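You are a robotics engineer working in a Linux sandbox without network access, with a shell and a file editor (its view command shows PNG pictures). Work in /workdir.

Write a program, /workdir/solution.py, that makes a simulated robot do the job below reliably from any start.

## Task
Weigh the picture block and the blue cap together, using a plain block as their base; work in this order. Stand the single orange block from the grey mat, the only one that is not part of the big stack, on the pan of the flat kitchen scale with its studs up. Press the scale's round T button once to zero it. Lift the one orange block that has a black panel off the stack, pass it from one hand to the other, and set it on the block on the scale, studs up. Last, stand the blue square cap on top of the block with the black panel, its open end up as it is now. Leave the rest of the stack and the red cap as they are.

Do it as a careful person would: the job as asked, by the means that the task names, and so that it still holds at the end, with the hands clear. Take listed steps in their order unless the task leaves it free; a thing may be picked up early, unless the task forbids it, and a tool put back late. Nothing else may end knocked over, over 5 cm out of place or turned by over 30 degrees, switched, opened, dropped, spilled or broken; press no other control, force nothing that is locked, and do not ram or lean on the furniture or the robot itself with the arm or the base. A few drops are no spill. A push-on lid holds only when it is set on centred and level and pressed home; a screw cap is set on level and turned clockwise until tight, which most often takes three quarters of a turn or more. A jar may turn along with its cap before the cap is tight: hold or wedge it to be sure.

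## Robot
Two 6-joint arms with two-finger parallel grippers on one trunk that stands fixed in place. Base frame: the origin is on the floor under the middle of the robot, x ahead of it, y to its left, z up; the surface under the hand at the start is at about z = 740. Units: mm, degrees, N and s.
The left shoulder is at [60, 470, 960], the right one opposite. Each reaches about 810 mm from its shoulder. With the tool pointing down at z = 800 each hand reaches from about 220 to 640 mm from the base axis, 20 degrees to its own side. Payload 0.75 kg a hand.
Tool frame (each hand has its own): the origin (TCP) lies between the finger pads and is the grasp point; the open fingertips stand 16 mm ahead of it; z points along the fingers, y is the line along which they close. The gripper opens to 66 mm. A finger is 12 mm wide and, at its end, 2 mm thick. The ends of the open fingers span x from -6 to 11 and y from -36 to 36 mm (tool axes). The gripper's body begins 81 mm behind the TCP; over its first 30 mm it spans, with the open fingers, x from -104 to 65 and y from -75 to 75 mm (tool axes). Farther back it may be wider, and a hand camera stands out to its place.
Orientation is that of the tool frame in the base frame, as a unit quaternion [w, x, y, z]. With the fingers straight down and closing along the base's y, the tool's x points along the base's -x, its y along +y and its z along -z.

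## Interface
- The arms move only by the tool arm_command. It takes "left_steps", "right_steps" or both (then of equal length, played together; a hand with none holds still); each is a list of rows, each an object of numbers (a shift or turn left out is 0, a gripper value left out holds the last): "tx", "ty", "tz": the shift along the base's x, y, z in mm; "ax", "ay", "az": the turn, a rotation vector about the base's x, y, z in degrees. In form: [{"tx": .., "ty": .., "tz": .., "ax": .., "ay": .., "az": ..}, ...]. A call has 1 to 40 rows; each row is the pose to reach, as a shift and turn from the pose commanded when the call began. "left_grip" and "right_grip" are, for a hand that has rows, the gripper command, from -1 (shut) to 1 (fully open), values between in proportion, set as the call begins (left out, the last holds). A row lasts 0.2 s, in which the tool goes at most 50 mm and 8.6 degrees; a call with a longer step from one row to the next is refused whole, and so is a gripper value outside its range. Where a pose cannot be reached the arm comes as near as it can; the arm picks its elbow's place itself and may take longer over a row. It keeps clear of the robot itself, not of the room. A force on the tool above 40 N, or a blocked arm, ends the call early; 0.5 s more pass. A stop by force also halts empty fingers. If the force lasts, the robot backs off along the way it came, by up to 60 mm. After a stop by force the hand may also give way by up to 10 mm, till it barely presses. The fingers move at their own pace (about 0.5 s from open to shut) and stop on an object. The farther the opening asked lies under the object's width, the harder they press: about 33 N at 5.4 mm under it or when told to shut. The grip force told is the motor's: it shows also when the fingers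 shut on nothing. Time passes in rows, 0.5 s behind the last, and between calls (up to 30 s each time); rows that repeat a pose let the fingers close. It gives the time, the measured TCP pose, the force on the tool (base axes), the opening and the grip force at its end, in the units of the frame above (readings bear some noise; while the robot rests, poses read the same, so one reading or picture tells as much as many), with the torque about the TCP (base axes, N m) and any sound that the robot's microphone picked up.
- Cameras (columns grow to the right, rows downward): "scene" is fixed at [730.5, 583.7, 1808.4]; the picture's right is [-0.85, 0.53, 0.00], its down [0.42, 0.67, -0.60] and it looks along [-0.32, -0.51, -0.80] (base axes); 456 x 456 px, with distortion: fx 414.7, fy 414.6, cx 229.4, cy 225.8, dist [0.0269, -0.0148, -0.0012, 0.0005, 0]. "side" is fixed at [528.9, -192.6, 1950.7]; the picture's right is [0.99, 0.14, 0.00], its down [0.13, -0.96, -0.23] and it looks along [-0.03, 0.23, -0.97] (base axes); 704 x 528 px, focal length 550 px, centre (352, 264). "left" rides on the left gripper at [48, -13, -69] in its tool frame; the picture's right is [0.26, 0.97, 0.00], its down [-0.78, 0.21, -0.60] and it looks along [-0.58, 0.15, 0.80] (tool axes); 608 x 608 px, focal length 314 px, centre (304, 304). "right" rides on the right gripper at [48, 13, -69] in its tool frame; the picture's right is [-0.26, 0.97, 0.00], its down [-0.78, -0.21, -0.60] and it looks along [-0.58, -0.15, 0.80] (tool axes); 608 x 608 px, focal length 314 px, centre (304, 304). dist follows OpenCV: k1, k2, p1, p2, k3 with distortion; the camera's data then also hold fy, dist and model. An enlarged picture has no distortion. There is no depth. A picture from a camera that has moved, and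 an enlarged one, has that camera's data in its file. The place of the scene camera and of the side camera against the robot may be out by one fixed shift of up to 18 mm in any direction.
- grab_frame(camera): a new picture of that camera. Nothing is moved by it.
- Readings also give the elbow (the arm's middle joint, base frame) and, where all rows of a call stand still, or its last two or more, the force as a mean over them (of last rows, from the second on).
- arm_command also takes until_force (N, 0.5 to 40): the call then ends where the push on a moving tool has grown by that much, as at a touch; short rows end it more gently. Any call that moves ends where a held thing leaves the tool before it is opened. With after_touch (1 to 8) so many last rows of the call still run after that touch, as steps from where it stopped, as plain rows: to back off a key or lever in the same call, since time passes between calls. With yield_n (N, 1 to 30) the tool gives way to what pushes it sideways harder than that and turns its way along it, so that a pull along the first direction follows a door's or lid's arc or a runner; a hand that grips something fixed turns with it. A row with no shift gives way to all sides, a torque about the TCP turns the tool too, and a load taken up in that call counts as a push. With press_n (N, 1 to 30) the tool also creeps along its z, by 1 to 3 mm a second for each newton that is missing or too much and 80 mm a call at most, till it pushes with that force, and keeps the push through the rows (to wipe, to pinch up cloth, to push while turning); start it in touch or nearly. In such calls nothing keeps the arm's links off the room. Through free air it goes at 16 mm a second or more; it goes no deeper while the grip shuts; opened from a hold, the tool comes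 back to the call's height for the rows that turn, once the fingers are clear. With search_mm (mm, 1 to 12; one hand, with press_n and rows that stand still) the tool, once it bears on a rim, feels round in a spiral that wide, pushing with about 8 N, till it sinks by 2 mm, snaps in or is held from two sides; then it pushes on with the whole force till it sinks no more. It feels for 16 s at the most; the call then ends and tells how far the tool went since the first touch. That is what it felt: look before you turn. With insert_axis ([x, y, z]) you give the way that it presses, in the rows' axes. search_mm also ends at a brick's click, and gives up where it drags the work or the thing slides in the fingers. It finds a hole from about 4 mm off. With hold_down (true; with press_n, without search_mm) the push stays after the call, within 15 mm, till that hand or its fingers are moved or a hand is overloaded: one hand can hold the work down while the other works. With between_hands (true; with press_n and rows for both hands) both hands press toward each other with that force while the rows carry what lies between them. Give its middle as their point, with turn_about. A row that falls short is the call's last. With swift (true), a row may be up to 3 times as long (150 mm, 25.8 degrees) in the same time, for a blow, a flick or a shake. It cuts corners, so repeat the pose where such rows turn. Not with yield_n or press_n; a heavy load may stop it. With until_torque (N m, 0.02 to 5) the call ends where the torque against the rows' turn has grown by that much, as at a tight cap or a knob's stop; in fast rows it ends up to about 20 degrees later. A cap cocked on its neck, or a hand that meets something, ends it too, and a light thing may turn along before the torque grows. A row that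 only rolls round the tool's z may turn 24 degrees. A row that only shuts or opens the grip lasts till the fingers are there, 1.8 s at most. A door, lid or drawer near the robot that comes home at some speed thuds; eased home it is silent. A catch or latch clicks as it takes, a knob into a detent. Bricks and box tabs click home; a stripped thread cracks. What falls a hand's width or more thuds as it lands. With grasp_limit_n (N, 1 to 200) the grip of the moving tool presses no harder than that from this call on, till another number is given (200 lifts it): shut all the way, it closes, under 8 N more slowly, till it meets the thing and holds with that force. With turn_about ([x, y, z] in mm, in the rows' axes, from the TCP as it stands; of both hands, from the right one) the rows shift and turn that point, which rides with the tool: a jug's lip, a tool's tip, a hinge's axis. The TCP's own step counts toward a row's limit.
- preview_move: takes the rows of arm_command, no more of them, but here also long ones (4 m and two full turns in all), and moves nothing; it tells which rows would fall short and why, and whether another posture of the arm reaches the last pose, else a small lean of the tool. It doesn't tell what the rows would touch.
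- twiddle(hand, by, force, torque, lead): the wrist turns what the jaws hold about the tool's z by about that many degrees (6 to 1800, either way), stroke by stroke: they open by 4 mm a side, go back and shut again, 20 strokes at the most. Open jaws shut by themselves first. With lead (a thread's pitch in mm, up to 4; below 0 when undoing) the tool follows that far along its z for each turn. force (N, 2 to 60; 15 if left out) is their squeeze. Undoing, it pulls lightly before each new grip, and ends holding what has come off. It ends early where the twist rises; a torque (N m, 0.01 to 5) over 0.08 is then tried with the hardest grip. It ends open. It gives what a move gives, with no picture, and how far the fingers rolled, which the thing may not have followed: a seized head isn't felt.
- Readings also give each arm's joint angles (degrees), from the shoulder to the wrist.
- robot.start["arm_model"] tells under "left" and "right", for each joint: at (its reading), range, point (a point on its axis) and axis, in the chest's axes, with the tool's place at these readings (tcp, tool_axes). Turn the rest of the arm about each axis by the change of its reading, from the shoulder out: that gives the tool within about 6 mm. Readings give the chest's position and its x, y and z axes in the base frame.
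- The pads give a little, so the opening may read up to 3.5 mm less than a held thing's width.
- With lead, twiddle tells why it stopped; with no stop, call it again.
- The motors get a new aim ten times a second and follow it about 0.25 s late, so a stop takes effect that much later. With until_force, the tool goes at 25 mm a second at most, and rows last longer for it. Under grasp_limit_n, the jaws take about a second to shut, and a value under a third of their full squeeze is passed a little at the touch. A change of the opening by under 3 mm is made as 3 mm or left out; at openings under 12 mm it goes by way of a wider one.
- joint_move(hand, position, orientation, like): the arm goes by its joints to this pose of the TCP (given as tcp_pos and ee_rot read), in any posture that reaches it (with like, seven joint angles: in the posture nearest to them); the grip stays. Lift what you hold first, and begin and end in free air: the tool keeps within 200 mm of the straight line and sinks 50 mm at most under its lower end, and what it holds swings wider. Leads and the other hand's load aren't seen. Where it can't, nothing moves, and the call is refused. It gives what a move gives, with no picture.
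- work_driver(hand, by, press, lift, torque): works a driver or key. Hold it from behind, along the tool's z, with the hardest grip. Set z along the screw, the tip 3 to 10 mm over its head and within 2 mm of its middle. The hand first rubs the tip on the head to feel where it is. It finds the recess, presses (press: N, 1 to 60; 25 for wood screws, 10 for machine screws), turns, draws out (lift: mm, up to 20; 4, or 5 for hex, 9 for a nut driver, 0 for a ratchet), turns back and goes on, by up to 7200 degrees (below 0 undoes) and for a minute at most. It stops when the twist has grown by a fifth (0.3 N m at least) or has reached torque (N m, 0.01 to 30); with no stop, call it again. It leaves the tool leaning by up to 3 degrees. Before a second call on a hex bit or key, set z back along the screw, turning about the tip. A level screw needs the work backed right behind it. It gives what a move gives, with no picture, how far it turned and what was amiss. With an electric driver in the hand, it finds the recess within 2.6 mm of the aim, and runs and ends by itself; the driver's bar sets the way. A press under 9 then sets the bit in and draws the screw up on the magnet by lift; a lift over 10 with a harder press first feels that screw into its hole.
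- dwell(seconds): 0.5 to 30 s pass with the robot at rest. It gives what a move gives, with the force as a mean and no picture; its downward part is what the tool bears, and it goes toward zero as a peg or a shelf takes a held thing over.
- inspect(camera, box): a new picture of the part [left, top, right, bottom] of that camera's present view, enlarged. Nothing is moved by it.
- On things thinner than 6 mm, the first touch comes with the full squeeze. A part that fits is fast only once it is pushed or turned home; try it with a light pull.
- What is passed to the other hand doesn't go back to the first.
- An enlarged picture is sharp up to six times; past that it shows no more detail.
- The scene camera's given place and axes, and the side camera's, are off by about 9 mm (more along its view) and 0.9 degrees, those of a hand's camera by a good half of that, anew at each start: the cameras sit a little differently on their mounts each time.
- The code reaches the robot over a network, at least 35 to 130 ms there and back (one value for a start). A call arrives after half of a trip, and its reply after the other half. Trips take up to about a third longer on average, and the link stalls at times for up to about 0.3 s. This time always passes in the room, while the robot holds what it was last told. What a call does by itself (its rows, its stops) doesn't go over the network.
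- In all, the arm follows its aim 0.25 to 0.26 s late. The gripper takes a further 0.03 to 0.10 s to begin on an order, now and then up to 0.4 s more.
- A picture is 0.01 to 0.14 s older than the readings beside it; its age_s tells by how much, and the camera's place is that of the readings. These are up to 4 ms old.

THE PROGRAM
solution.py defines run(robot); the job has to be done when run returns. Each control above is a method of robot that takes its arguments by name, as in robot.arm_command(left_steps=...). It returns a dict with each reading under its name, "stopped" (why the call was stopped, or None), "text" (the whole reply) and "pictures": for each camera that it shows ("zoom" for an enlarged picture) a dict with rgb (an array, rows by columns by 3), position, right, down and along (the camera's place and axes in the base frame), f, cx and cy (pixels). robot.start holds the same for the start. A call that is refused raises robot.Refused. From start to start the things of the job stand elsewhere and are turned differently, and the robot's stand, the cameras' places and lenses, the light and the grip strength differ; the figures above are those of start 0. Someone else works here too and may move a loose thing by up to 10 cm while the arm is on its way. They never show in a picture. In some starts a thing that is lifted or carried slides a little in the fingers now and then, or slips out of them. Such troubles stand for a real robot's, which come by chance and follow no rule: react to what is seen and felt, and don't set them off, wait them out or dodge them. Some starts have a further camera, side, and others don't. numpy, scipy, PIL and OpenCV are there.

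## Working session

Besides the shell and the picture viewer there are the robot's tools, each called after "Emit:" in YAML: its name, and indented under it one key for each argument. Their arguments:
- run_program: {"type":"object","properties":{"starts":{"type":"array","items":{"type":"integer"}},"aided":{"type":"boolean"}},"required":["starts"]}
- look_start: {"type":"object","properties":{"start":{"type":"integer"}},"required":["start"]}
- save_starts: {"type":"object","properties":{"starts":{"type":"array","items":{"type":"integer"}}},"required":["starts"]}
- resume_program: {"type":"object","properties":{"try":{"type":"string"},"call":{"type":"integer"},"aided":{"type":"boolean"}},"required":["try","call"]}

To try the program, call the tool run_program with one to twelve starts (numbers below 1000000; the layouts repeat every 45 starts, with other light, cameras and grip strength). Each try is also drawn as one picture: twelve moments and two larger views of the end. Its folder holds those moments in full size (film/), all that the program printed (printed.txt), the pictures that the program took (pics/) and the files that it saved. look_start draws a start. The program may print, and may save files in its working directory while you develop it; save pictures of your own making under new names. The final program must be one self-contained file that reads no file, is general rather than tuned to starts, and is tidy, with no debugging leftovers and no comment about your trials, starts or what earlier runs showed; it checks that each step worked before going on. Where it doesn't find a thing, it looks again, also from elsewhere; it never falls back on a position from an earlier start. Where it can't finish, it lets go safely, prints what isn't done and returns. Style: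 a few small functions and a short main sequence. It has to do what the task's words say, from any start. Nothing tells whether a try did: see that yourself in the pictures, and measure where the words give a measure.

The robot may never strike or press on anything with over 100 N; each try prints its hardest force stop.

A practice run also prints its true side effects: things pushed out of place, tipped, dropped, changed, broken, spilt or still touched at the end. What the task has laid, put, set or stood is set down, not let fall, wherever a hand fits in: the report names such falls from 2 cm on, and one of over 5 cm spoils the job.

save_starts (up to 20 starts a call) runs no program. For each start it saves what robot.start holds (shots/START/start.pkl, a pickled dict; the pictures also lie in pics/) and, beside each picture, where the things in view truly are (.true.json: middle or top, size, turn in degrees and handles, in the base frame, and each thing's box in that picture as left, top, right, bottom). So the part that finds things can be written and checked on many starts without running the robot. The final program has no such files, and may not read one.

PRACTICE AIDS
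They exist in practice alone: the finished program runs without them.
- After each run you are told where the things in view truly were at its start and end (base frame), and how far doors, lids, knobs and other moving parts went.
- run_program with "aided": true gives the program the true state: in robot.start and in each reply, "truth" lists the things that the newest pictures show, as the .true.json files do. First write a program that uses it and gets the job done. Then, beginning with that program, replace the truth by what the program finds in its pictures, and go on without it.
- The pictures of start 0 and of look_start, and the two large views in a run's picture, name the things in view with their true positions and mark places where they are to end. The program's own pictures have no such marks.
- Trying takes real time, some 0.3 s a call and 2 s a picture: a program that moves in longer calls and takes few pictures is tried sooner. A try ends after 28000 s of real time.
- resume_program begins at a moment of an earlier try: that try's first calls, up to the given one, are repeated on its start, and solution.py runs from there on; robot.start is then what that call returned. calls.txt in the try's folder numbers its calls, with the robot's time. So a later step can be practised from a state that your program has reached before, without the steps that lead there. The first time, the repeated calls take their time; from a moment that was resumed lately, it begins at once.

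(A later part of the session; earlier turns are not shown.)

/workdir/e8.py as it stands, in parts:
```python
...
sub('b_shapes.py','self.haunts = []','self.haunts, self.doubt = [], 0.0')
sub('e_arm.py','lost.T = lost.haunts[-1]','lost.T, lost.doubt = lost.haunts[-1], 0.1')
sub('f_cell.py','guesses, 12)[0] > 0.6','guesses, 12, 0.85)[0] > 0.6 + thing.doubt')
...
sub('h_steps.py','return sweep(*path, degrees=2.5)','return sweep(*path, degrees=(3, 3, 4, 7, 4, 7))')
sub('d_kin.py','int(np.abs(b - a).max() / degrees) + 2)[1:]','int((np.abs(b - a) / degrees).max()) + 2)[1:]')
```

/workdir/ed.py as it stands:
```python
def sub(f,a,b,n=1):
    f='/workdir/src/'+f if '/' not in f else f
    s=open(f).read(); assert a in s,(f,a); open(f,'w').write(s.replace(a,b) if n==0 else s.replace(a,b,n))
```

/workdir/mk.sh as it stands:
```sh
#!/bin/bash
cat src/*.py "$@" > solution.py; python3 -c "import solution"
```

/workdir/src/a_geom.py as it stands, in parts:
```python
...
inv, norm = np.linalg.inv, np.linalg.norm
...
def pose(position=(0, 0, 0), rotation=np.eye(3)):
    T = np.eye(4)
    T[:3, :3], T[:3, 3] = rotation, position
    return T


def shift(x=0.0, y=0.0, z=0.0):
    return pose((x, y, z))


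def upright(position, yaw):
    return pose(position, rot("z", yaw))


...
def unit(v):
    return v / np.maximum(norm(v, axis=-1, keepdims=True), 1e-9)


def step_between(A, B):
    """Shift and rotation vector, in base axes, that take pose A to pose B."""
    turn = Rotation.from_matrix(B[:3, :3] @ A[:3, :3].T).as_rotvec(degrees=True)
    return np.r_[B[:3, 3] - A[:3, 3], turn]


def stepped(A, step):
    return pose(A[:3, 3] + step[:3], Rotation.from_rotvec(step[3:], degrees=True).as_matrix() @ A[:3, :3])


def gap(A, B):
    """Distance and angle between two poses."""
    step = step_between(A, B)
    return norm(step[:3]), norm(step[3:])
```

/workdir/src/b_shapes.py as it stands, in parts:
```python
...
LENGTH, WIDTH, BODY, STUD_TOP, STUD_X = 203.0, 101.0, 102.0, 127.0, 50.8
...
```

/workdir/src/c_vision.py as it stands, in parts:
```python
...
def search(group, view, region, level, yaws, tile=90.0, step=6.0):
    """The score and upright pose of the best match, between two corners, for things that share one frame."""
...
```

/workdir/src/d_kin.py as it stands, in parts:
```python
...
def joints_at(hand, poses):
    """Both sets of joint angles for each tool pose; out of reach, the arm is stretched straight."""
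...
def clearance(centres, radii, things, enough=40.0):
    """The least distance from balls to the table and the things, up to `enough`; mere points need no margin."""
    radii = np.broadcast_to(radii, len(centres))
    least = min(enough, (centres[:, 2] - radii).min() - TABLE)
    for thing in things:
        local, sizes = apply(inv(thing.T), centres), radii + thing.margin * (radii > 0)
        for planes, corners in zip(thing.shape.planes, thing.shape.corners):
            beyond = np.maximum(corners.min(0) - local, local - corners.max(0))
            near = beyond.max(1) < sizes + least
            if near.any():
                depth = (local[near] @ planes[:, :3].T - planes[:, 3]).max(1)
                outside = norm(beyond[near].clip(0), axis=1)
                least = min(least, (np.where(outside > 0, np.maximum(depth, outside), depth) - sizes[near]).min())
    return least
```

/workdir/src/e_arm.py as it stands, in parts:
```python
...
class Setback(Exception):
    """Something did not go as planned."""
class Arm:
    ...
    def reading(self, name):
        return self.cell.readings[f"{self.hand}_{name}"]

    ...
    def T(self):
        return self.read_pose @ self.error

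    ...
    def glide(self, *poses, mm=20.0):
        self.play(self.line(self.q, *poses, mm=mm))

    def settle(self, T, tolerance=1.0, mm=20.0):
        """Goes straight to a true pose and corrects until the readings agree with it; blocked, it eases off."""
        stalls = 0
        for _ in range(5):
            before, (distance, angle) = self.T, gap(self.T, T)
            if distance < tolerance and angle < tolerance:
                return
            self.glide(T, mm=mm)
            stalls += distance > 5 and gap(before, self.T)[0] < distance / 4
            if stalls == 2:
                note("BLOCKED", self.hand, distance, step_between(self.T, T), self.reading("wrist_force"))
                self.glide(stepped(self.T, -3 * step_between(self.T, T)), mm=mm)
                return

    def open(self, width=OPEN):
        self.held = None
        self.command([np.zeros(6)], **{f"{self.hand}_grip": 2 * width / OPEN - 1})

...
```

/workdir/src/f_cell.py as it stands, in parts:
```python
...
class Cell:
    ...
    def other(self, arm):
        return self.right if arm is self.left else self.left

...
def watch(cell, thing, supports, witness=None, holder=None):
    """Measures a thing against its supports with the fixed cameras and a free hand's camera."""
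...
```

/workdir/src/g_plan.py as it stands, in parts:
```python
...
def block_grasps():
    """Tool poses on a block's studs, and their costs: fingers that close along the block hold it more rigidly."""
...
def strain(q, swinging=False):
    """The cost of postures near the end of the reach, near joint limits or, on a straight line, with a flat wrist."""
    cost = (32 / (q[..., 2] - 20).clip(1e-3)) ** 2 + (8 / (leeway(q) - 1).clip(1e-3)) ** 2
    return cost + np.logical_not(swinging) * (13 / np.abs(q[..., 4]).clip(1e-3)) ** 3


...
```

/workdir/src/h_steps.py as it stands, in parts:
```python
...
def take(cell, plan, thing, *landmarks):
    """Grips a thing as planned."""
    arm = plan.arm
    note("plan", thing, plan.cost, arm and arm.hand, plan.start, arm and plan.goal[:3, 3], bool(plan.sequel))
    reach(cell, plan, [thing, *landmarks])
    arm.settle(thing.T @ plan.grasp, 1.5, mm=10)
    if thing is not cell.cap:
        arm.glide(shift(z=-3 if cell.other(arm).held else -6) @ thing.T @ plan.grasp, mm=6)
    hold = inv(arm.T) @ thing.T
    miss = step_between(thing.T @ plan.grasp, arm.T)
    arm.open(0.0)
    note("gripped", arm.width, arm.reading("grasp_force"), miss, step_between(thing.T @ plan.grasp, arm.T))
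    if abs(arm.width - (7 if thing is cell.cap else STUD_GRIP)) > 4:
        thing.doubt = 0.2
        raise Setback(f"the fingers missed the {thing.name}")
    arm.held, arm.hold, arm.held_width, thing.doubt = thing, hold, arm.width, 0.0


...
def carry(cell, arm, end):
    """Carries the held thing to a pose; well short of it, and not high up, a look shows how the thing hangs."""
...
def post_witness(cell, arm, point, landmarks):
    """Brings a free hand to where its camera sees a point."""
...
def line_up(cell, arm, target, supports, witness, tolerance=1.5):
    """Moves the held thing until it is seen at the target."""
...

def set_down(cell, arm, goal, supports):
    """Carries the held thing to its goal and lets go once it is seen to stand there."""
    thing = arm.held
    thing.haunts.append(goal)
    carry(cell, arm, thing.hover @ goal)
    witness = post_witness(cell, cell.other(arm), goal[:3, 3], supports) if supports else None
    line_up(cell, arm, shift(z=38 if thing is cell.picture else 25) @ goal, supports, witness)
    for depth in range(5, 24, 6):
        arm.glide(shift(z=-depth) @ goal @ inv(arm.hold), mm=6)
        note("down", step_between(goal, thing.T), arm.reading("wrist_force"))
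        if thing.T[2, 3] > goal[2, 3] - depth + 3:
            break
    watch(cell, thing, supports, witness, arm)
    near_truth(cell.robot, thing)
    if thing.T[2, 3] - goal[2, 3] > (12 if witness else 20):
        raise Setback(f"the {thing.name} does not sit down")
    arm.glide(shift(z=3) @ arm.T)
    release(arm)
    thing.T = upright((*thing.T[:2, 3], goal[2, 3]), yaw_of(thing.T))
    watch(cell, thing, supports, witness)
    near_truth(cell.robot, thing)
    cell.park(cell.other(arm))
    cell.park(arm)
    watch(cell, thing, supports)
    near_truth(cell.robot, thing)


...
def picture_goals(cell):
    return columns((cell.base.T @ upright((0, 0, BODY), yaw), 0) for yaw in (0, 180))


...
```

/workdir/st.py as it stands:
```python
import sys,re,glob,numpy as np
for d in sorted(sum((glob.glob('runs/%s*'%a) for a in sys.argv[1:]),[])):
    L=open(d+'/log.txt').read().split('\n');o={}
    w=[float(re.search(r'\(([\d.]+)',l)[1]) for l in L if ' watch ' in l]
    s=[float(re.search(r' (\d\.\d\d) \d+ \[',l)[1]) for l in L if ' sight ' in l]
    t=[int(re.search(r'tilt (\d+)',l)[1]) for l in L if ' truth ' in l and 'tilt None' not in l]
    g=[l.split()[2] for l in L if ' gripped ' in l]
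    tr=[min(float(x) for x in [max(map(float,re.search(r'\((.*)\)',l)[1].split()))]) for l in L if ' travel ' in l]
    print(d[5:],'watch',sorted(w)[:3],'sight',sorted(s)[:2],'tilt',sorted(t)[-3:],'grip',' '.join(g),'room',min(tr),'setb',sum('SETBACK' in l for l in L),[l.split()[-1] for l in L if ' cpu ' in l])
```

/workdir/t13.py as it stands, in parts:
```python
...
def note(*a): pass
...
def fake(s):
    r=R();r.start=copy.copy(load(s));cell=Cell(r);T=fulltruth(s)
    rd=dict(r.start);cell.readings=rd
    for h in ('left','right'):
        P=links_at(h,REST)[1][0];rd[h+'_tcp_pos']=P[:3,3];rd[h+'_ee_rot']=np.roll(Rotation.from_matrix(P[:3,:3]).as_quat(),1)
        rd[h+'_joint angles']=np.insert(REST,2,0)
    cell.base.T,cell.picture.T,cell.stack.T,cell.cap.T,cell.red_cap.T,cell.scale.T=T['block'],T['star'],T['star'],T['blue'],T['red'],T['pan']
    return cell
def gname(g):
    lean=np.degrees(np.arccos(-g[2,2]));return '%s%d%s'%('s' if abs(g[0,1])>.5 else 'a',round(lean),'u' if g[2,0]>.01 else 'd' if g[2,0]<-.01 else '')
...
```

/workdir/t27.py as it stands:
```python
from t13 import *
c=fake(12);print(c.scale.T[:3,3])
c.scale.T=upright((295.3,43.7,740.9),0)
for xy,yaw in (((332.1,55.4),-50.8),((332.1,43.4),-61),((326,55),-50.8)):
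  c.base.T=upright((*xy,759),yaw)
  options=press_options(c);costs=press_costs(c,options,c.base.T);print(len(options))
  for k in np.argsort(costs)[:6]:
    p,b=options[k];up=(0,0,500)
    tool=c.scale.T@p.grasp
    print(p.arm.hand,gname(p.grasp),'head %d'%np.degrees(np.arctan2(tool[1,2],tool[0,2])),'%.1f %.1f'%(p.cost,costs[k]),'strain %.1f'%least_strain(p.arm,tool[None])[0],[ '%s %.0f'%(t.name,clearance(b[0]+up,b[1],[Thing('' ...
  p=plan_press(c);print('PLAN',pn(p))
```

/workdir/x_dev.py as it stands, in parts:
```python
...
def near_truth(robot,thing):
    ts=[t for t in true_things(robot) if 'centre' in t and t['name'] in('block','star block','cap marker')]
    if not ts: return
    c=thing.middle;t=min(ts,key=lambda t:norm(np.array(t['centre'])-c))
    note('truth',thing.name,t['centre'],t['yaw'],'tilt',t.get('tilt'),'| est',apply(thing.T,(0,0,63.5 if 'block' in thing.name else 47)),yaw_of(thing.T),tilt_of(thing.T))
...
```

```bash
cd /workdir && python3 - <<'E'
from ed import sub
sub('d_kin.py','''    """The least distance from balls to the table and the things, up to `enough`; mere points need no margin."""''','''    """The least distance from balls to the table and the things, up to `enough`.

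    The fingers, whose balls have a radius of a half, keep half of a thing's margin; mere points keep none."""''')
sub('d_kin.py','thing.margin * (radii > 0)','thing.margin * np.minimum(radii, 1)')
s=open('src/h_steps.py').read()
a=s.index('def set_down');b=s.index('    arm.glide(shift(z=3) @ arm.T)')
s=s[:a]+'''def lower(cell, arm, goal, supports, witness):
    """Lowers the held thing until it is seen to sit; where it catches on the way, it is eased off and lined up anew."""
    thing = arm.held
    height = 38 if thing is cell.picture else 25
    for _ in range(3):
        line_up(cell, arm, shift(z=height) @ goal, supports, witness)
        for depth in range(5, 24, 6):
            arm.glide(shift(z=-depth) @ goal @ inv(arm.hold), mm=6)
            note("down", step_between(goal, thing.T), arm.reading("wrist_force"))
            if thing.T[2, 3] > goal[2, 3] - depth + 3:
                break
        watch(cell, thing, supports, witness, arm)
        near_truth(cell.robot, thing)
        if thing.T[2, 3] - goal[2, 3] < (12 if witness else 20):
            return
        height = thing.T[2, 3] - goal[2, 3] + 4
    raise Setback(f"the {thing.name} does not sit down")


def set_down(cell, arm, goal, supports):
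    """Carries the held thing to its goal and lets go once it is seen to stand there."""
    thing = arm.held
    thing.haunts.append(goal)
    carry(cell, arm, thing.hover @ goal)
    witness = post_witness(cell, cell.other(arm), goal[:3, 3], supports) if supports else None
    lower(cell, arm, goal, supports, witness)
'''+s[b:]
open('src/h_steps.py','w').write(s)
E
python3 t27.py; grep -n -E "STEP|SETBACK|BLOCKED|down|lost|REFUSED|carry|plan |truth pic" runs/054_start25/log.txt | cut -c1-210 | sed -n 12,60p
```

```text
[298.  50. 740.]
762
right a25d head 119 1.5 2.0 strain 0.3 ['plain block 34', 'stand 32'] [np.float64(1.0), np.float64(1.0)]
right a15d head 119 1.6 2.0 strain 0.3 ['plain block 32', 'stand 28'] [np.float64(1.4), np.float64(2.2)]
right s25u head 119 1.5 2.3 strain 0.3 ['plain block 24', 'stand 31'] [np.float64(1.0), np.float64(1.0)]
right a25 head 119 2.1 2.6 strain 0.3 ['plain block 30', 'stand 27'] [np.float64(1.6)]
right s35u head 119 2.0 2.6 strain 0.2 ['plain block 26', 'stand 34'] [np.float64(1.0), np.float64(1.0)]
right s15u head 119 1.7 2.8 strain 0.3 ['plain block 21', 'stand 28'] [np.float64(1.5), np.float64(2.2)]
PLAN 3.0 r a25d
762
right a25d head 119 1.5 2.7 strain 0.3 ['plain block 21', 'stand 32'] [np.float64(1.0), np.float64(1.0)]
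right a15d head 119 1.6 2.7 strain 0.3 ['plain block 21', 'stand 28'] [np.float64(1.4), np.float64(2.2)]
right a25 head 119 2.1 3.3 strain 0.3 ['plain block 21', 'stand 27'] [np.float64(1.6)]
right a5d head 119 2.4 3.4 strain 0.3 ['plain block 21', 'stand 25'] [np.float64(2.3)]
left a15d head 119 2.4 3.5 strain 1.0 ['plain block 21', 'stand 28'] [np.float64(30.6)]
right a35d head 119 2.3 3.5 strain 0.2 ['plain block 21', 'stand 33'] [np.float64(4.3), np.float64(1.3)]
PLAN 3.7 r a25d
762
right a25d head 119 1.5 2.0 strain 0.3 ['plain block 29', 'stand 32'] [np.float64(1.0), np.float64(1.0)]
right a15d head 119 1.6 2.1 strain 0.3 ['plain block 27', 'stand 28'] [np.float64(1.4), np.float64(2.2)]
right a25 head 119 2.1 2.8 strain 0.3 ['plain block 25', 'stand 27'] [np.float64(1.6)]
right a35d head 119 2.3 2.8 strain 0.2 ['plain block 31', 'stand 33'] [np.float64(4.3), np.float64(1.3)]
left a15d head 119 2.4 2.9 strain 1.0 ['plain block 27', 'stand 28'] [np.float64(30.6)]
right s35u head 119 2.0 3.1 strain 0.2 ['plain block 21', 'stand 34'] [np.float64(1.0), np.float64(1.0)]
PLAN 3.0 r a25d
122:168.3 STEP passing the picture block on to the plain block
123:168.3 plan picture block 13.11 left [-10.2   6.   90.1  13.   29.9 164.2] [ 470. -110.  805.] False
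130:192.7 lost picture block [749.9 388.6 950.5] 0.00 53.10 stopped in row 8 (left hand): the held thing left the tool; the commanded pose is now the measured one
131:192.7 SETBACK the picture block slipped out of the left hand ((block (408.00 243.00 821.00) 161.00 0) (star block (743.00 379.00 962.00) -93.00 0) (cap marker (257.00 87.00 787.00) -178.00 0) (block (747.00
144:203.0 STEP passing the picture block on to the plain block
145:203.0 plan picture block 15.02 left [-10.7   6.   90.1  13.6  29.9 163.6] [ 470. -110.  805.] False
152:230.0 carry 3.94 [-10.7  24.6  66.2  11.   36.8 169.6] [-47.4  37.9  75.9 126.2 -27.2  70.8] 0.05 z [230 203  92 130 136 103]
155:234.3 truth picture block (729.00 198.00 899.00) -99.00 tilt 3 | est [734.8 202.8 900.6] -9.04 2.81
156:234.3 carry 1.98 [-28.7  37.3  73.4  56.6  20.8 117.2] [-46.5  37.5  82.2  93.4 -24.7 102.5] 0.86 z [ 97  99 104 102  95  82  64]
159:239.6 truth picture block (454.00 -97.00 856.00) -165.00 tilt 11 | est [458.1 -92.1 857.5] -75.19 11.32
162:243.8 truth picture block (472.00 -114.00 872.00) -164.00 tilt 1 | est [ 475.9 -109.3  873.4] -74.31 0.51
165:247.6 truth picture block (466.00 -116.00 867.00) -164.00 tilt 1 | est [ 469.8 -110.8  869.5] -74.56 0.28
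166:247.6 plan picture block 5.88 right [ 3.1 36.2 76.  66.8 93.3 65.2] [413.4 248.5 860.9] False
174:270.7 carry 5.51 [13.7 39.1 86.3 74.6 77.8 55.1] [ 62.   43.6  51.8  20.   14.6 157.1] 14.58 z [ 62 150 235 235 235 235]
177:274.8 truth picture block (455.00 -2.00 1015.00) -176.00 tilt 3 | est [ 459.6    4.  1015.1] -86.43 2.69
178:274.8 carry 2.18 [28.6 22.8 79.7 73.9 60.1 85.4] [ 61.4  42.   53.2  27.5  13.7 150.2] 13.75 z [211 211 207 202 197 193 190]
185:283.8 truth picture block (409.00 240.00 985.00) 159.00 tilt 4 | est [413.9 245.2 988.4] -111.28 5.16
188:289.0 truth picture block (401.00 247.00 960.00) 162.00 tilt 2 | est [405.7 252.1 963.1] -107.78 0.70
191:293.6 truth picture block (408.00 244.00 963.00) 161.00 tilt 2 | est [412.6 248.2 967.1] -109.49 1.68
194:298.7 truth picture block (409.00 241.00 953.00) 160.00 tilt 1 | est [414.2 246.7 956.6] -110.10 2.66
195:305.8 down [-0.6 -1.   8.   0.9 -0.4 -0.3] (0.60 2.20 2.80)
198:305.8 truth picture block (406.00 245.00 939.00) 161.00 tilt 3 | est [411.3 249.9 941.8] -109.40 1.62
199:305.8 SETBACK the picture block does not sit down ((block (408.00 243.00 821.00) 161.00 0) (star block (406.00 245.00 938.00) 161.00 3) (cap marker (257.00 87.00 787.00) -178.00 0) (cap marker (390.00 487.0
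209:311.5 STEP passing the picture block on to the plain block
210:311.5 carry 7.74 [ 60.9  43.9  62.2 106.3   7.4  72.9] [ 42.   40.3  86.6 144.4  26.9  29.3] 7.16 z [152 197 197 197 146  70]
213:311.5 truth picture block (406.00 245.00 954.00) 161.00 tilt 1 | est [410.3 248.9 962.8] -109.35 5.30
214:311.5 carry 9.18 [ 60.9  43.9  62.2 106.3   7.4  72.9] [ 41.8  43.6  87.8 152.6  35.6  21.7] 7.16 z [159 204 249 249 249 159  70]
217:327.8 truth picture block (547.00 77.00 888.00) 150.00 tilt 8 | est [552.3  81.8 888.5] -120.14 7.31
220:330.0 truth picture block (547.00 73.00 842.00) 150.00 tilt 1 | est [551.9  78.9 842.4] -120.35 0.13
221:332.5 down [-0.2  2.6  2.7  0.6 -0.5  0.3] (-13.20 -13.00 9.50)
224:332.5 truth picture block (544.00 76.00 806.00) 150.00 tilt 1 | est [549.1  81.4 806.3] -119.62 0.60
227:337.3 truth picture block (544.00 77.00 803.00) 151.00 tilt 0 | est [548.6  82.5 803.7] -119.24 0.06
231:342.9 truth picture block (544.00 77.00 803.00) 151.00 tilt 0 | est [548.6  82.5 803.8] -119.25 0.12
232:342.9 plan picture block 6.56 right [ 38.2  27.8 106.6 135.2  30.7  32.3] [413.4 248.5 860.9] False
239:361.9 carry 2.95 [ 42.5  39.5  83.4 126.8  18.5  45.4] [ 60.9  42.1  54.1  23.8  16.5 154. ] 13.29 z [ 72 131 190 190 190]
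242:361.9 truth picture block (542.00 81.00 874.00) 151.00 tilt 1 | est [547.9  86.7 874.4] -119.13 0.79
243:361.9 carry 2.96 [ 42.5  39.5  83.4 126.8  18.5  45.4] [ 60.6  42.1  54.   25.6  16.6 152.9] 13.58 z [ 70 130 190 190 190]
250:370.9 truth picture block (417.00 233.00 979.00) 159.00 tilt 4 | est [422.2 237.9 984.3] -111.43 4.30
253:376.4 truth picture block (402.00 247.00 958.00) 162.00 tilt 1 | est [407.4 252.8 961.7] -108.45 1.01
256:378.6 truth picture block (406.00 244.00 959.00) 161.00 tilt 2 | est [410.9 249.  962.3] -109.30 0.60
259:383.4 truth picture block (409.00 242.00 957.00) 160.00 tilt 1 | est [414.2 247.2 961.4] -109.83 0.68
260:386.3 down [ 0.7 -1.3 -0.5  0.2 -0.4  0.2] (-0.20 3.40 2.70)
263:386.3 truth picture block (407.00 246.00 930.00) 161.00 tilt 4 | est [411.5 249.2 932.9] -109.19 3.10
267:391.7 truth picture block (407.00 244.00 923.00) 161.00 tilt 0 | est [411.1 249.5 924.6] -109.46 0.02
273:400.6 truth picture block (407.00 244.00 923.00) 161.00 tilt 0 | est [411.5 250.5 924.5] -109.29 0.06
284:400.6 STEP standing the blue cap on top
285:400.6 plan blue cap 3.17 left [-71.1   3.8 106.6  15.7  65.8 101.3] [411.5 250.5 988. ] False
292:427.4 carry 3.61 [-67.9  14.7 110.6  19.8  52.4 101.3] [-32.3  -1.1  81.3   8.8  86.4 154.9] 52.40 z [ 41  97 181 265 292 292 292]
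296:427.4 carry 3.57 [-67.9  14.7 110.6  19.8  52.4 101.3] [-32.5  -1.2  81.9   9.7  85.7 154.9] 52.40 z [ 44  99 182 265 292 292 292]
```

```bash
cd /workdir && ./mk.sh x_dev.py
```

```text
(no output)
```

Emit:
run_program:
  starts: [25,115,160,12,102,47,51,53,60,72]
  aided: true

```text
start 25: the program ran to its end; ended at 374 s after 392 calls; force stops 0; side effects: none; picture: runs/057_start25/film.png
truly, at the start (base frame, mm): block middle [619.0, -177.0, 803.0], turned -137.0 degrees; scale pan top [398.0, 267.0, 758.0], turned -90.0 degrees; scale tare button middle [294.0, 212.0, 759.0], slid to -0.0 (shut 0.0, open 2.0); star block middle [744.0, 383.0, 962.0], turned -93.0 degrees; cap marker middle [257.0, 87.0, 787.0], turned -178.0 degrees
truly, at the end (base frame, mm): block middle [409.0, 243.0, 821.0], turned 160.0 degrees; scale tare button middle [294.0, 212.0, 759.0], slid to -0.0 (shut 0.0, open 2.0); star block middle [410.0, 241.0, 923.0], turned 161.0 degrees; cap marker middle [408.0, 240.0, 1034.0], turned 176.0 degrees
truly, parts that move: scale tare button slides from 0 (shut) to 2 (open) mm: -0 at the start, -0 to 2 on the way, -0 at the end

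start 115: the program ran to its end; ended at 464 s after 510 calls; force stops 0; side effects: none; picture: runs/057_start115/film.png
truly, at the start (base frame, mm): block middle [619.0, -177.0, 803.0], turned -137.0 degrees; scale pan top [398.0, 267.0, 758.0], turned -90.0 degrees; scale tare button middle [294.0, 212.0, 759.0], slid to -0.0 (shut 0.0, open 2.0); star block middle [744.0, 383.0, 962.0], turned -93.0 degrees; cap marker middle [257.0, 87.0, 787.0], turned -178.0 degrees
truly, at the end (base frame, mm): block middle [401.0, 259.0, 821.0], turned 160.0 degrees; scale tare button middle [294.0, 212.0, 759.0], slid to -0.0 (shut 0.0, open 2.0); star block middle [401.0, 257.0, 923.0], turned 160.0 degrees; cap marker middle [400.0, 260.0, 1034.0], turned 175.0 degrees
truly, parts that move: scale tare button slides from 0 (shut) to 2 (open) mm: -0 at the start, -0 to 2 on the way, -0 at the end
Setback: the right arm fell short by 37 mm and 6 degrees

start 160: the program ran to its end; ended at 384 s after 376 calls; force stops 0; side effects: none; picture: runs/057_start160/film.png
truly, at the start (base frame, mm): block middle [619.0, -177.0, 803.0], turned -137.0 degrees; scale pan top [398.0, 267.0, 758.0], turned -90.0 degrees; scale tare button middle [294.0, 212.0, 759.0], slid to -0.0 (shut 0.0, open 2.0); star block middle [744.0, 383.0, 962.0], turned -93.0 degrees; cap marker middle [257.0, 87.0, 787.0], turned -178.0 degrees
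truly, at the end (base frame, mm): block middle [395.0, 255.0, 821.0], turned 160.0 degrees; scale tare button middle [294.0, 212.0, 759.0], slid to -0.0 (shut 0.0, open 2.0); star block middle [396.0, 254.0, 923.0], turned 159.0 degrees; cap marker middle [394.0, 255.0, 1034.0], turned 175.0 degrees
truly, parts that move: scale tare button slides from 0 (shut) to 2 (open) mm: -0 at the start, -0 to 2 on the way, -0 at the end

start 12: the program ran to its end; ended at 266 s after 269 calls; force stops 0; side effects: none; picture: runs/057_start12/film.png
truly, at the start (base frame, mm): block middle [666.0, -207.0, 803.0], turned 88.0 degrees; scale pan top [316.0, 50.0, 758.0], turned -90.0 degrees; star block middle [744.0, 283.0, 962.0], turned -93.0 degrees; cap marker middle [306.0, -272.0, 787.0], turned 85.0 degrees; cap marker middle [308.0, 270.0, 787.0], turned -90.0 degrees
truly, at the end (base frame, mm): block middle [334.0, 49.0, 821.0], turned -152.0 degrees; scale tare button middle [212.0, -5.0, 759.0], slid to -0.0 (shut 0.0, open 2.0); star block middle [336.0, 48.0, 923.0], turned -152.0 degrees; cap marker middle [334.0, 48.0, 1034.0], turned 43.0 degrees
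truly, parts that move: scale tare button slides from 0 (shut) to 2 (open) mm: -0 at the start, -0 to 2 on the way, -0 at the end

start 102: the program ran to its end; ended at 290 s after 314 calls; force stops 0; side effects: none; picture: runs/057_start102/film.png
truly, at the start (base frame, mm): block middle [666.0, -207.0, 803.0], turned 88.0 degrees; scale pan top [316.0, 50.0, 758.0], turned -90.0 degrees; scale tare button middle [212.0, -5.0, 759.0], slid to -0.0 (shut 0.0, open 2.0); star block middle [744.0, 283.0, 962.0], turned -93.0 degrees; cap marker middle [306.0, -272.0, 787.0], turned 85.0 degrees; cap marker middle [308.0, 270.0, 787.0], turned -90.0 degrees
truly, at the end (base frame, mm): block middle [332.0, 50.0, 821.0], turned -160.0 degrees; scale tare button middle [212.0, -5.0, 759.0], slid to -0.0 (shut 0.0, open 2.0); star block middle [330.0, 49.0, 923.0], turned -159.0 degrees; cap marker middle [330.0, 49.0, 1034.0], turned 96.0 degrees
truly, parts that move: scale tare button slides from 0 (shut) to 2 (open) mm: -0 at the start, -0 to 2 on the way, -0 at the end
Setback: the blue cap is not where it was

start 47: the program ran to its end; ended at 346 s after 299 calls; force stops 0; side effects: none; picture: runs/057_start47/film.png
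truly, at the start (base frame, mm): block middle [617.0, -308.0, 803.0], turned 20.0 degrees; scale pan top [348.0, 149.0, 758.0], turned -90.0 degrees; scale tare button middle [244.0, 94.0, 759.0], slid to -0.0 (shut 0.0, open 2.0); star block middle [694.0, 283.0, 962.0], turned -93.0 degrees; cap marker middle [318.0, -177.0, 787.0], turned 103.0 degrees; cap marker middle [340.0, 369.0, 787.0], turned -90.0 degrees
truly, at the end (base frame, mm): block middle [349.0, 148.0, 821.0], turned 30.0 degrees; scale tare button middle [244.0, 94.0, 759.0], slid to -0.0 (shut 0.0, open 2.0); star block middle [351.0, 147.0, 923.0], turned -150.0 degrees; cap marker middle [349.0, 150.0, 1034.0], turned 165.0 degrees
truly, parts that move: scale tare button slides from 0 (shut) to 2 (open) mm: -0 at the start, -0 to 2 on the way, -0 at the end

start 51: the program ran to its end; ended at 305 s after 284 calls; force stops 0; side effects: none; picture: runs/057_start51/film.png
truly, at the start (base frame, mm): block middle [606.0, -285.0, 803.0], turned 35.0 degrees; scale pan top [348.0, -94.0, 758.0], turned -90.0 degrees; scale tare button middle [244.0, -149.0, 759.0], slid to -0.0 (shut 0.0, open 2.0); star block middle [694.0, 233.0, 962.0], turned -93.0 degrees; cap marker middle [256.0, -272.0, 787.0], turned 67.0 degrees; block middle [702.0, 439.0, 962.0], turned -93.0 degrees
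truly, at the end (base frame, mm): block middle [368.0, -94.0, 821.0], turned 10.0 degrees; scale pan top [348.0, -94.0, 758.0], turned -90.0 degrees; scale tare button middle [244.0, -149.0, 759.0], slid to -0.0 (shut 0.0, open 2.0); star block middle [369.0, -95.0, 923.0], turned -170.0 degrees; cap marker middle [364.0, -99.0, 1034.0], turned -5.0 degrees
truly, parts that move: scale tare button slides from 0 (shut) to 2 (open) mm: -0 at the start, -0 to 2 on the way, -0 at the end
Setback: the plain block slipped out of the right hand

start 53: the program ran to its end; ended at 357 s after 282 calls; force stops 0; side effects: none; picture: runs/057_start53/film.png
truly, at the start (base frame, mm): block middle [667.0, -342.0, 803.0], turned -160.0 degrees; scale pan top [351.0, 0.0, 758.0], turned -90.0 degrees; scale tare button middle [247.0, -55.0, 759.0], slid to -0.0 (shut 0.0, open 2.0); star block middle [744.0, 233.0, 962.0], turned -93.0 degrees; cap marker middle [381.0, -264.0, 787.0], turned -16.0 degrees
truly, at the end (base frame, mm): block middle [369.0, 0.0, 821.0], turned -171.0 degrees; scale tare button middle [247.0, -55.0, 759.0], slid to -0.0 (shut 0.0, open 2.0); star block middle [369.0, 0.0, 923.0], turned -171.0 degrees; cap marker middle [370.0, -3.0, 1034.0], turned -5.0 degrees
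truly, parts that move: scale tare button slides from 0 (shut) to 2 (open) mm: -0 at the start, -0 to 2 on the way, -0 at the end
Setback: the picture block slipped out of the left hand

start 60: the program ran to its end; ended at 294 s after 302 calls; force stops 0; side effects: none; picture: runs/057_start60/film.png
truly, at the start (base frame, mm): block middle [578.0, -267.0, 803.0], turned -21.0 degrees; scale pan top [398.0, -37.0, 758.0], turned -90.0 degrees; scale tare button middle [294.0, -92.0, 759.0], slid to -0.0 (shut 0.0, open 2.0); star block middle [744.0, 283.0, 962.0], turned -93.0 degrees; cap marker middle [286.0, -380.0, 787.0], turned 162.0 degrees
truly, at the end (base frame, mm): block middle [396.0, -36.0, 821.0], turned 10.0 degrees; scale tare button middle [294.0, -92.0, 759.0], slid to -0.0 (shut 0.0, open 2.0); star block middle [394.0, -37.0, 923.0], turned -170.0 degrees; cap marker middle [387.0, -34.0, 1034.0], turned -64.0 degrees
truly, parts that move: scale tare button slides from 0 (shut) to 2 (open) mm: -0 at the start, -0 to 1.7 on the way, -0 at the end
Setback: the blue cap is not where it was

start 72: the program ran to its end; ended at 375 s after 311 calls; force stops 0; side effects: none; picture: runs/057_start72/film.png
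truly, at the start (base frame, mm): block middle [736.0, -246.0, 803.0], turned 177.0 degrees; scale pan top [398.0, 50.0, 758.0], turned -90.0 degrees; scale tare button middle [294.0, -5.0, 759.0], slid to -0.0 (shut 0.0, open 2.0); star block middle [744.0, 233.0, 962.0], turned -93.0 degrees; cap marker middle [259.0, -182.0, 787.0], turned 92.0 degrees; cap marker middle [390.0, 270.0, 787.0], turned -90.0 degrees
truly, at the end (base frame, mm): block middle [402.0, 48.0, 821.0], turned -161.0 degrees; scale tare button middle [294.0, -5.0, 759.0], slid to -0.0 (shut 0.0, open 2.0); star block middle [404.0, 46.0, 923.0], turned -161.0 degrees; cap marker middle [403.0, 46.0, 1034.0], turned 33.0 degrees
truly, parts that move: scale tare button slides from 0 (shut) to 2 (open) mm: -0 at the start, -0 to 1.9 on the way, -0 at the end
Setback: the fingers missed the blue cap
```

```bash
cd /workdir; for d in runs/057*; do echo $d $(grep -h " inks " $d/log.txt | cut -d' ' -f3- | sed 's/inks//' | tr '\n' ';'); done; python3 st.py 057; grep -n -B22 -A24 "fingers missed" runs/057_start72/log.txt | cut -c1-200; echo;  grep -n -B12 -A3 "fell short" runs/057_start115/log.txt | cut -c1-200
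```

```text
runs/057_start102 True (0.00 0.00); True (0.42 0.31); True (0.42 0.27);True (0.00 0.00);True (0.00 0.00);
runs/057_start115 True (0.00 0.00);True (0.24 0.19);True (0.39 0.26);True (0.00 0.00);True (0.00 0.00);
runs/057_start12 True (0.00 0.00); True (0.36 0.31); True (0.43 0.27);True (0.00 0.00);True (0.00 0.00);
runs/057_start160 True (0.00 0.00);True (0.39 0.18);True (0.43 0.31);True (0.00 0.00);True (0.00 0.00);
runs/057_start25 True (0.00 0.00);True (0.01 0.00);False (0.00 0.00);True (0.00 0.00);True (0.00 0.00);
runs/057_start47 True (0.00 0.00); True (0.32 0.26);True (0.40 0.29);True (0.00 0.00);True (0.00 0.00);
runs/057_start51 True (0.00 0.00);False (0.39 0.28);False (0.56 0.00);True (0.00 0.00);True (0.00 0.00);
runs/057_start53 True (0.00 0.00); True (0.26 0.22); False (0.31 0.46);True (0.00 0.00);True (0.00 0.00);
runs/057_start60 True (0.00 0.00); True (0.29 0.28); True (0.41 0.31);False (0.00 0.00);False (0.00 0.00);
runs/057_start72 True (0.00 0.00); True (0.28 0.26); False (0.47 0.51);True (0.00 0.00);True (0.00 0.00);
057_start102 watch [0.81, 0.82, 0.86] sight [0.0, 0.84] tilt [3, 5, 6] grip 53.00 52.80 52.80 7.20 room 26.13 setb 1 ['50.00']
057_start115 watch [0.78, 0.83, 0.86] sight [0.67, 0.69] tilt [5, 6, 8] grip 52.20 52.80 52.60 52.10 52.60 52.20 7.20 room 35.0 setb 1 ['74.58']
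057_start12 watch [0.81, 0.87, 0.88] sight [0.77, 0.83] tilt [4, 5, 9] grip 53.10 52.90 52.90 7.10 room 27.03 setb 0 ['49.31']
057_start160 watch [0.92, 0.93, 0.94] sight [0.79, 0.81] tilt [4, 7, 7] grip 52.80 53.20 53.20 52.00 53.20 7.00 room 35.0 setb 0 ['62.83']
057_start25 watch [0.84, 0.89, 0.93] sight [0.62, 0.62] tilt [3, 3, 4] grip 52.80 53.10 53.10 52.80 7.20 room 35.0 setb 0 ['65.02']
057_start47 watch [0.75, 0.77, 0.82] sight [0.66, 0.78] tilt [2, 3, 12] grip 53.20 52.90 51.80 7.30 7.30 room 35.0 setb 0 ['109.19']
057_start51 watch [0.81, 0.82, 0.9] sight [0.7, 0.79] tilt [2, 4, 9] grip 52.10 52.80 53.10 52.80 7.30 room 35.0 setb 1 ['52.21']
057_start53 watch [0.89, 0.9, 0.91] sight [0.77, 0.91] tilt [2, 3, 5] grip 53.10 52.80 53.10 52.50 7.00 room 35.0 setb 1 ['116.42']
057_start60 watch [0.92, 0.94, 0.96] sight [0.0, 0.83] tilt [2, 3, 7] grip 52.80 53.10 53.10 7.20 room 35.0 setb 1 ['55.55']
057_start72 watch [0.84, 0.89, 0.91] sight [0.8, 0.82] tilt [2, 6, 6] grip 53.20 53.00 53.00 0.00 7.00 room 35.0 setb 1 ['165.16']
146-237.3 locate picture block (1.00)
147-237.3 watch #62 picture block (1.00 0.83 0.97) [-0.6  0.3 -0.7  0.  -0.  -0.1] 0.06
148-237.3 truth picture block (404.00 46.00 923.00) -161.00 tilt 0 | est [409.2  53.1 922.2] -71.41 0.06
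149-237.3 locate plain block (0.89)
150-237.3 recheck plain block [ 0.2  0.3  0.2  0.   0.  -0.1]
151-237.3 locate picture block (0.93)
152-237.3 recheck picture block [ 0.3 -0.1  0.6  0.  -0.   0.1]
153-237.3 locate blue cap (1.00)
154-237.3 recheck blue cap [ 0.3 -0.2  0.3 -0.  -0.   0.3]
155-237.3 locate red cap (0.91)
156-237.3 recheck red cap [-0.4  0.1  0.   0.   0.  -0.4]
157-237.3 locate scale (0.92)
158-237.3 recheck scale [ 1.5  0.2 -0.1 -0.   0.  -0.1]
159-237.3 STEP standing the blue cap on top
160-237.3 plan blue cap 7.21 right [ 26.7 -18.3 147.8  60.8  47.4  72.5] [409.1  53.2 985.7] False
161-237.3 travel right (35 35 35 35) 35
162-270.9 locate blue cap (0.96 0.96 0.96 0.96 0.96 0.96 0.96)
163-270.9 sight #63 blue cap 0.96 99 [ 9.8 -0.7  5.7  4.1  0.8 -2.2]
164-276.0 locate blue cap (1.00)
165-276.0 sight #64 blue cap 1.00 99 [ 5.7  0.9 -2.  -0.   0.7 -0.5]
166-279.7 BLOCKED right 21.78 [ -1.6   8.8 -19.8   0.2   0.1   0.3] (-5.00 -8.40 5.70)
167-282.9 gripped 0.00 25.90 [  7.3 -36.9  80.3  -0.9  -0.5  -1.4] [  8.1 -36.4  82.1  -0.5  -1.1  -1.1]
168:282.9 SETBACK the fingers missed the blue cap ((block (402.00 48.00 821.00) -161.00 0) (star block (404.00 46.00 923.00) -161.00 0) (cap marker (259.00 -182.00 787.00) 92.00 0) (scale (380.00 50.0
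169-284.2 travel right (35 35 35 35) 35
170-287.3 locate plain block (0.89)
171-287.3 recheck plain block [ 0.1  0.3  0.2  0.   0.  -0.2]
172-287.3 locate picture block (0.93)
173-287.3 recheck picture block [ 0.3 -0.1  0.6  0.  -0.   0.1]
174-287.3 recheck blue cap False
175-287.3 locate red cap (0.92)
176-287.3 recheck red cap [-0.4  0.1  0.   0.   0.  -0.4]
177-287.3 locate scale (0.95)
178-287.3 recheck scale [ 0.9  0.1 -0.1 -0.   0.  -0. ]
179-287.3 locate blue cap (0.99)
180-287.3 map #66 plain block ((0.89 171) (0.93 227) (0.99 245) (0.92 226) (0.89 135)) ([407.8  54.4 756.9] [409.3  53.1 858.7] [ 265.1 -175.1  740.6] [397.3 276.9 738.5] [387.3  56.5 741.5])
181-287.3 STEP standing the blue cap on top
182-287.3 plan blue cap 7.53 right [  20.9   -5.1  133.1   58.    52.2 -109. ] [409.1  53.2 985.7] False
183-287.3 travel right (35 35 35 35) 35
184-320.5 locate blue cap (1.00)
185-320.5 sight #67 blue cap 1.00 99 [ 9.5  6.   3.7  3.9  1.4 -1.8]
186-325.9 locate blue cap (1.00)
187-325.9 sight #68 blue cap 1.00 99 [ 2.9  0.2 -0.3 -0.2  0.5 -0.3]
188-333.9 gripped 7.00 33.10 [-1.3  0.5 -0.3  0.  -0.   0.2] [-0.6  0.2 -0.5  0.   0.2 -0. ]
189-335.7 carry 6.97 [  36.2    7.4  132.4   69.4   35.7 -116.1] [ 59.3  35.1  36.7 -17.6  70.6  22.9] 35.72 z [ 45 127 236 290 290 290]
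190-340.2 locate blue cap (1.00)
191-340.2 watch #70 blue cap (1.00) [-11.2  -6.7   1.1  -1.    2.3   2.5] 2.85
192-340.2 truth blue cap (268.00 -161.00 1076.00) 89.00 tilt 2 | est [ 274.6 -154.8 1077.6] -1.17 2.85

194-281.6 truth picture block (400.00 253.00 956.00) 159.00 tilt 0 | est [402.3 244.7 958.6] -110.60 0.54
195-286.0 locate picture block (0.96)
196-286.0 watch #83 picture block (0.96 0.99 0.76) [-0.6 -0.  -0.3 -0.   0.2 -0.1] 0.07
197-286.0 truth picture block (400.00 254.00 961.00) 160.00 tilt 1 | est [402.3 246.  962.9] -110.44 0.07
198-288.8 down [ 0.1 -2.2  7.7  0.7 -0.8  0.2] (-1.40 2.50 0.60)
199-288.8 locate picture block (0.96)
200-288.8 watch #86 picture block (0.96 0.98 0.84) [-2.9  7.7 12.3  3.  -0.8  0.7] 4.00
201-288.8 truth picture block (396.00 256.00 942.00) 161.00 tilt 4 | est [397.  247.2 944. ] -109.29 4.00
202-288.8 locate picture block (0.97)
203-288.8 watch #89 picture block (0.97 0.98 0.83) [ 0.2 -0.  -0.2  0.1  0.3 -0.1] 4.03
204-288.8 truth picture block (396.00 256.00 941.00) 161.00 tilt 4 | est [397.5 247.  943.8] -109.41 4.03
205-292.1 BLOCKED right 14.56 [ 1.6  3.3 11.8 -2.1  0.3  0.1] (-5.40 -9.30 7.50)
206:292.9 SETBACK the right arm fell short by 37 mm and 6 degrees ((block (399.00 254.00 821.00) 160.00 0) (star block (397.00 251.00 929.00) 160.00 1) (cap marker (257.00 87.00 787.00) -178.00 0) (ca
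207-293.7 travel left (35 35 35 35) 35
208-298.1 locate plain block (0.95)
209-298.1 recheck plain block [ 0.1  0.2 -0.1 -0.   0.   0.3]
```

```bash
cd /workdir && cat > t28.py <<'E'
from t13 import *
for s,xy,yaw in ((25,(401,245),70),(25,(413,248),70),(7,(408,194),80),(11,(358,214),90),(13,(408,178),90)):
  c=fake(s);c.base.T=upright((*xy,759),yaw);G,_=picture_goals(c);gr,gc=block_grasps();print(s)
  rows=[]
  for k,g in enumerate(gr):
    for T in G[:1]:
      qs=[joints_at('right',shift(z=z)@T@g)[0][0] for z in (0,70)]
      st=max(strain(q) for q in qs)
      rows.append((st+gc[k],gname(g),int(np.sign(g[0,3])),gc[k],st,qs))
  for r in sorted(rows,key=lambda r:r[0])[:7]: print('  %.1f %s end %d own %.1f strain %.1f'%r[:5],*r[5])
E
python3 t28.py
```

```text
25
  5.5 a70u end -1 own 1.5 strain 4.0 [ 62.   46.5  59.1  58.6   8.8 119. ] [ 62.   43.2  51.7  26.4  17.  151.9]
  6.2 a70d end -1 own 3.0 strain 3.2 [ 62.1  46.7  57.   49.3   9.8 -51.6] [ 62.1  43.9  48.7  23.4  19.  -25. ]
  1088000000.0 s0 end -1 own 0.0 strain 1088000000.0 [ 64.5  61.7  11.2   0.  107.1 -95.5] [ 64.5  56.9  11.2   0.  111.9 -95.5]
  1088000000.0 s0 end -1 own 0.0 strain 1088000000.0 [ 64.5  61.7  11.2  -0.  107.1 -95.5] [ 64.5  56.9  11.2  -0.  111.9 -95.5]
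  1088000000.0 s0 end -1 own 0.0 strain 1088000000.0 [ 63.8  61.7  11.2  -0.  107.1  83.8] [ 63.8  56.9  11.2  -0.  111.9  83.8]
  1088000000.0 s0 end -1 own 0.0 strain 1088000000.0 [ 63.8  61.7  11.2   0.  107.1  83.8] [ 63.8  56.9  11.2   0.  111.9  83.8]
  1088000000.0 s0 end 1 own 0.0 strain 1088000000.0 [ 65.1  63.6  11.2   0.  105.1 -94.9] [ 65.1  59.3  11.2   0.  109.5 -94.9]
25
  4.3 a70u end -1 own 1.5 strain 2.8 [ 61.1  48.6  55.   52.2  10.6 125.2] [ 61.1  45.7  47.   26.1  19.4 152.2]
  5.4 a70d end -1 own 3.0 strain 2.4 [ 61.1  48.9  52.8  44.8  11.9 -47.2] [ 61.1  46.7  43.6  23.2  21.5 -24.8]
  1088000000.0 s0 end -1 own 0.0 strain 1088000000.0 [ 63.7  61.8  11.2   0.  106.9 -96.3] [ 63.7  57.1  11.2   0.  111.7 -96.3]
  1088000000.0 s0 end -1 own 0.0 strain 1088000000.0 [ 63.7  61.8  11.2  -0.  106.9 -96.3] [ 63.7  57.1  11.2  -0.  111.7 -96.3]
  1088000000.0 s0 end -1 own 0.0 strain 1088000000.0 [ 63.1  61.9  11.2  -0.  106.9  83.1] [ 63.1  57.1  11.2  -0.  111.6  83.1]
  1088000000.0 s0 end -1 own 0.0 strain 1088000000.0 [ 63.1  61.9  11.2   0.  106.9  83.1] [ 63.1  57.1  11.2   0.  111.6  83.1]
  1088000000.0 s0 end 1 own 0.0 strain 1088000000.0 [ 64.5  63.8  11.2   0.  105.  -95.5] [ 64.5  59.5  11.2   0.  109.3 -95.5]
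7
  2.2 a70u end -1 own 1.5 strain 0.7 [54.1 40.5 70.3 87.4 24.3 83.4] [ 54.1  36.2  64.1  65.9  26.7 107.2]
  3.7 a70d end -1 own 3.0 strain 0.7 [ 54.2  40.4  68.7  83.7  24.3 -92.5] [ 54.2  36.6  61.9  62.5  27.4 -68.9]
  4.6 a55u end -1 own 2.8 strain 1.8 [ 55.2  42.6  56.5  37.4  34.4 132.9] [ 55.2  41.6  45.   29.   44.9 143.7]
  7.0 a55d end -1 own 4.3 strain 2.7 [ 55.5  43.6  53.3  35.3  36.1 -44.4] [ 55.5  43.5  40.   27.5  47.5 -34. ]
  1088000000.0 s0 end -1 own 0.0 strain 1088000000.0 [  61.4   60.7   11.2    0.   108.  -108.6] [  61.4   55.7   11.2    0.   113.  -108.6]
  1088000000.0 s0 end -1 own 0.0 strain 1088000000.0 [  61.4   60.7   11.2   -0.   108.  -108.6] [  61.4   55.7   11.2   -0.   113.  -108.6]
  1088000000.0 s0 end -1 own 0.0 strain 1088000000.0 [ 60.7  60.8  11.2  -0.  107.9  70.7] [ 60.7  55.8  11.2  -0.  113.   70.7]
11
  2.3 a70u end -1 own 1.5 strain 0.8 [55.8 42.4 66.8 82.7 32.2 85.5] [ 55.8  38.4  60.3  67.4  34.9 103.9]
  3.8 a70d end -1 own 3.0 strain 0.8 [ 56.   42.4  65.2  80.2  32.3 -91.4] [ 56.   38.8  58.   64.8  35.5 -73. ]
  5.5 a55u end -1 own 2.8 strain 2.7 [ 57.2  44.6  52.9  42.7  40.8 124.7] [ 57.2  44.2  40.1  34.8  51.  136.2]
  9.4 a55d end -1 own 4.3 strain 5.1 [ 57.5  45.6  49.5  40.8  42.3 -52.6] [ 57.5  46.5  34.5  33.1  53.7 -41.2]
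  1088000000.0 s0 end -1 own 0.0 strain 1088000000.0 [  65.1   60.7   11.2    0.   108.1 -114.9] [  65.1   55.6   11.2    0.   113.1 -114.9]
  1088000000.0 s0 end -1 own 0.0 strain 1088000000.0 [  65.1   60.7   11.2   -0.   108.1 -114.9] [  65.1   55.6   11.2   -0.   113.1 -114.9]
  1088000000.0 s0 end -1 own 0.0 strain 1088000000.0 [ 64.5  60.8  11.2  -0.  108.   64.5] [ 64.5  55.8  11.2  -0.  113.   64.5]
13
  2.3 a70u end -1 own 1.5 strain 0.8 [49.1 42.8 66.  81.3 38.5 84.6] [ 49.1  38.9  59.4  69.1  41.2 100.5]
  3.8 a70d end -1 own 3.0 strain 0.8 [ 49.3  42.7  64.5  79.3  38.5 -92.8] [ 49.3  39.2  57.2  67.   41.7 -76.8]
  5.5 a55u end -1 own 2.8 strain 2.7 [ 50.8  44.6  52.7  46.7  45.3 118.2] [ 50.8  44.3  39.9  39.2  55.  129.8]
  9.4 a55d end -1 own 4.3 strain 5.1 [ 51.2  45.6  49.6  45.   46.6 -59.3] [ 51.2  46.4  34.6  37.6  57.3 -47.4]
  1088000000.0 s0 end -1 own 0.0 strain 1088000000.0 [  60.1   60.5   11.2    0.   108.3 -119.9] [  60.1   55.4   11.2    0.   113.4 -119.9]
  1088000000.0 s0 end -1 own 0.0 strain 1088000000.0 [  60.1   60.5   11.2   -0.   108.3 -119.9] [  60.1   55.4   11.2   -0.   113.4 -119.9]
  1088000000.0 s0 end -1 own 0.0 strain 1088000000.0 [ 59.4  60.6  11.2  -0.  108.2  59.4] [ 59.4  55.5  11.2  -0.  113.2  59.4]
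```

```bash
cd /workdir && python3 - <<'E'
from ed import sub
s=open('src/h_steps.py').read()
a=s.index('def lower');b=s.index('def set_down')
s=s[:a]+'''def lower(cell, arm, goal, supports, witness):
    """Lowers the held thing until it is seen to sit; if it is caught on top of studs, it is lined up anew."""
    thing, height = arm.held, np.inf
    for _ in range(3):
        if height > STUD_TOP - BODY - 3:
            line_up(cell, arm, shift(z=38 if thing is cell.picture else 25) @ goal, supports, witness)
        for depth in range(5, 24, 6):
            arm.glide(shift(z=-depth) @ goal @ inv(arm.hold), mm=6)
            note("down", step_between(goal, thing.T), arm.reading("wrist_force"))
            if thing.T[2, 3] > goal[2, 3] - depth + 3:
                break
        watch(cell, thing, supports, witness, arm)
        near_truth(cell.robot, thing)
        height = thing.T[2, 3] - goal[2, 3]
        if height < (12 if witness else 20):
            return
    raise Setback(f"the {thing.name} does not sit down")


'''+s[b:]
open('src/h_steps.py','w').write(s)
sub('h_steps.py','''    arm.settle(thing.T @ plan.grasp, 1.5, mm=10)
''','''    arm.settle(thing.T @ plan.grasp, 1.5, mm=10)
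    if gap(arm.T, thing.T @ plan.grasp)[0] > 8:
        raise Setback(f"the {arm.hand} hand does not get to the {thing.name}")
''')
sub('e_arm.py','''                self.glide(stepped(self.T, -3 * step_between(self.T, T)), mm=mm)
                return
''','''                way = unit(T[:3, 3] - self.T[:3, 3])
                self.glide(pose(-way * np.clip(-way @ self.reading("wrist_force") - 8, 0, 30)) @ self.T, mm=mm)
                return
''')
E
grep -h BLOCKED runs/04[5-9]*/log.txt runs/05*/log.txt; grep -h " gripped " runs/049*/log.txt runs/05*/log.txt | python3 -c "
import sys,re,numpy as np
v=[np.array(re.search(r'\[(.*?)\]',l)[1].split(),float) for l in sys.stdin];v=np.array(v)
print(len(v),np.sort(np.hypot(v[:,0],v[:,1]))[-12:].round(1),np.sort(v[:,2])[-8:])"
```

```text
143.4 BLOCKED left 2.19 [ 0.9 -3.1  4.  -0.9 -0.4 -0.1] (-4.40 7.00 1.60)
210.9 BLOCKED right 6.78 [ 2.1 -0.3  6.3  0.  -1.  -0.5] (17.70 5.20 -6.50)
246.1 BLOCKED right 3.86 [-2.   1.3 -6.  -0.4 -0.   0.2] (-12.10 -19.00 1.50)
138.2 BLOCKED left 2.88 [-0.5 -2.  -4.7  0.3  0.6 -0.4] (-11.50 9.40 0.50)
421.2 BLOCKED left 3.46 [-0.  -1.8 -5.   0.3  0.8  0.1] (8.90 -6.30 0.70)
241.8 BLOCKED left 7.46 [-1.  -0.9 -7.7 -0.7  1.2 -0. ] (2.20 2.80 15.90)
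292.1 BLOCKED right 14.56 [ 1.6  3.3 11.8 -2.1  0.3  0.1] (-5.40 -9.30 7.50)
279.7 BLOCKED right 21.78 [ -1.6   8.8 -19.8   0.2   0.1   0.3] (-5.00 -8.40 5.70)
289 [ 2.3  2.3  2.4  2.4  2.5  2.5  2.6  2.7  2.8  3.   3.1 37.6] [ 1.1  1.1  2.   2.6  3.3  3.9  6.7 80.3]
```

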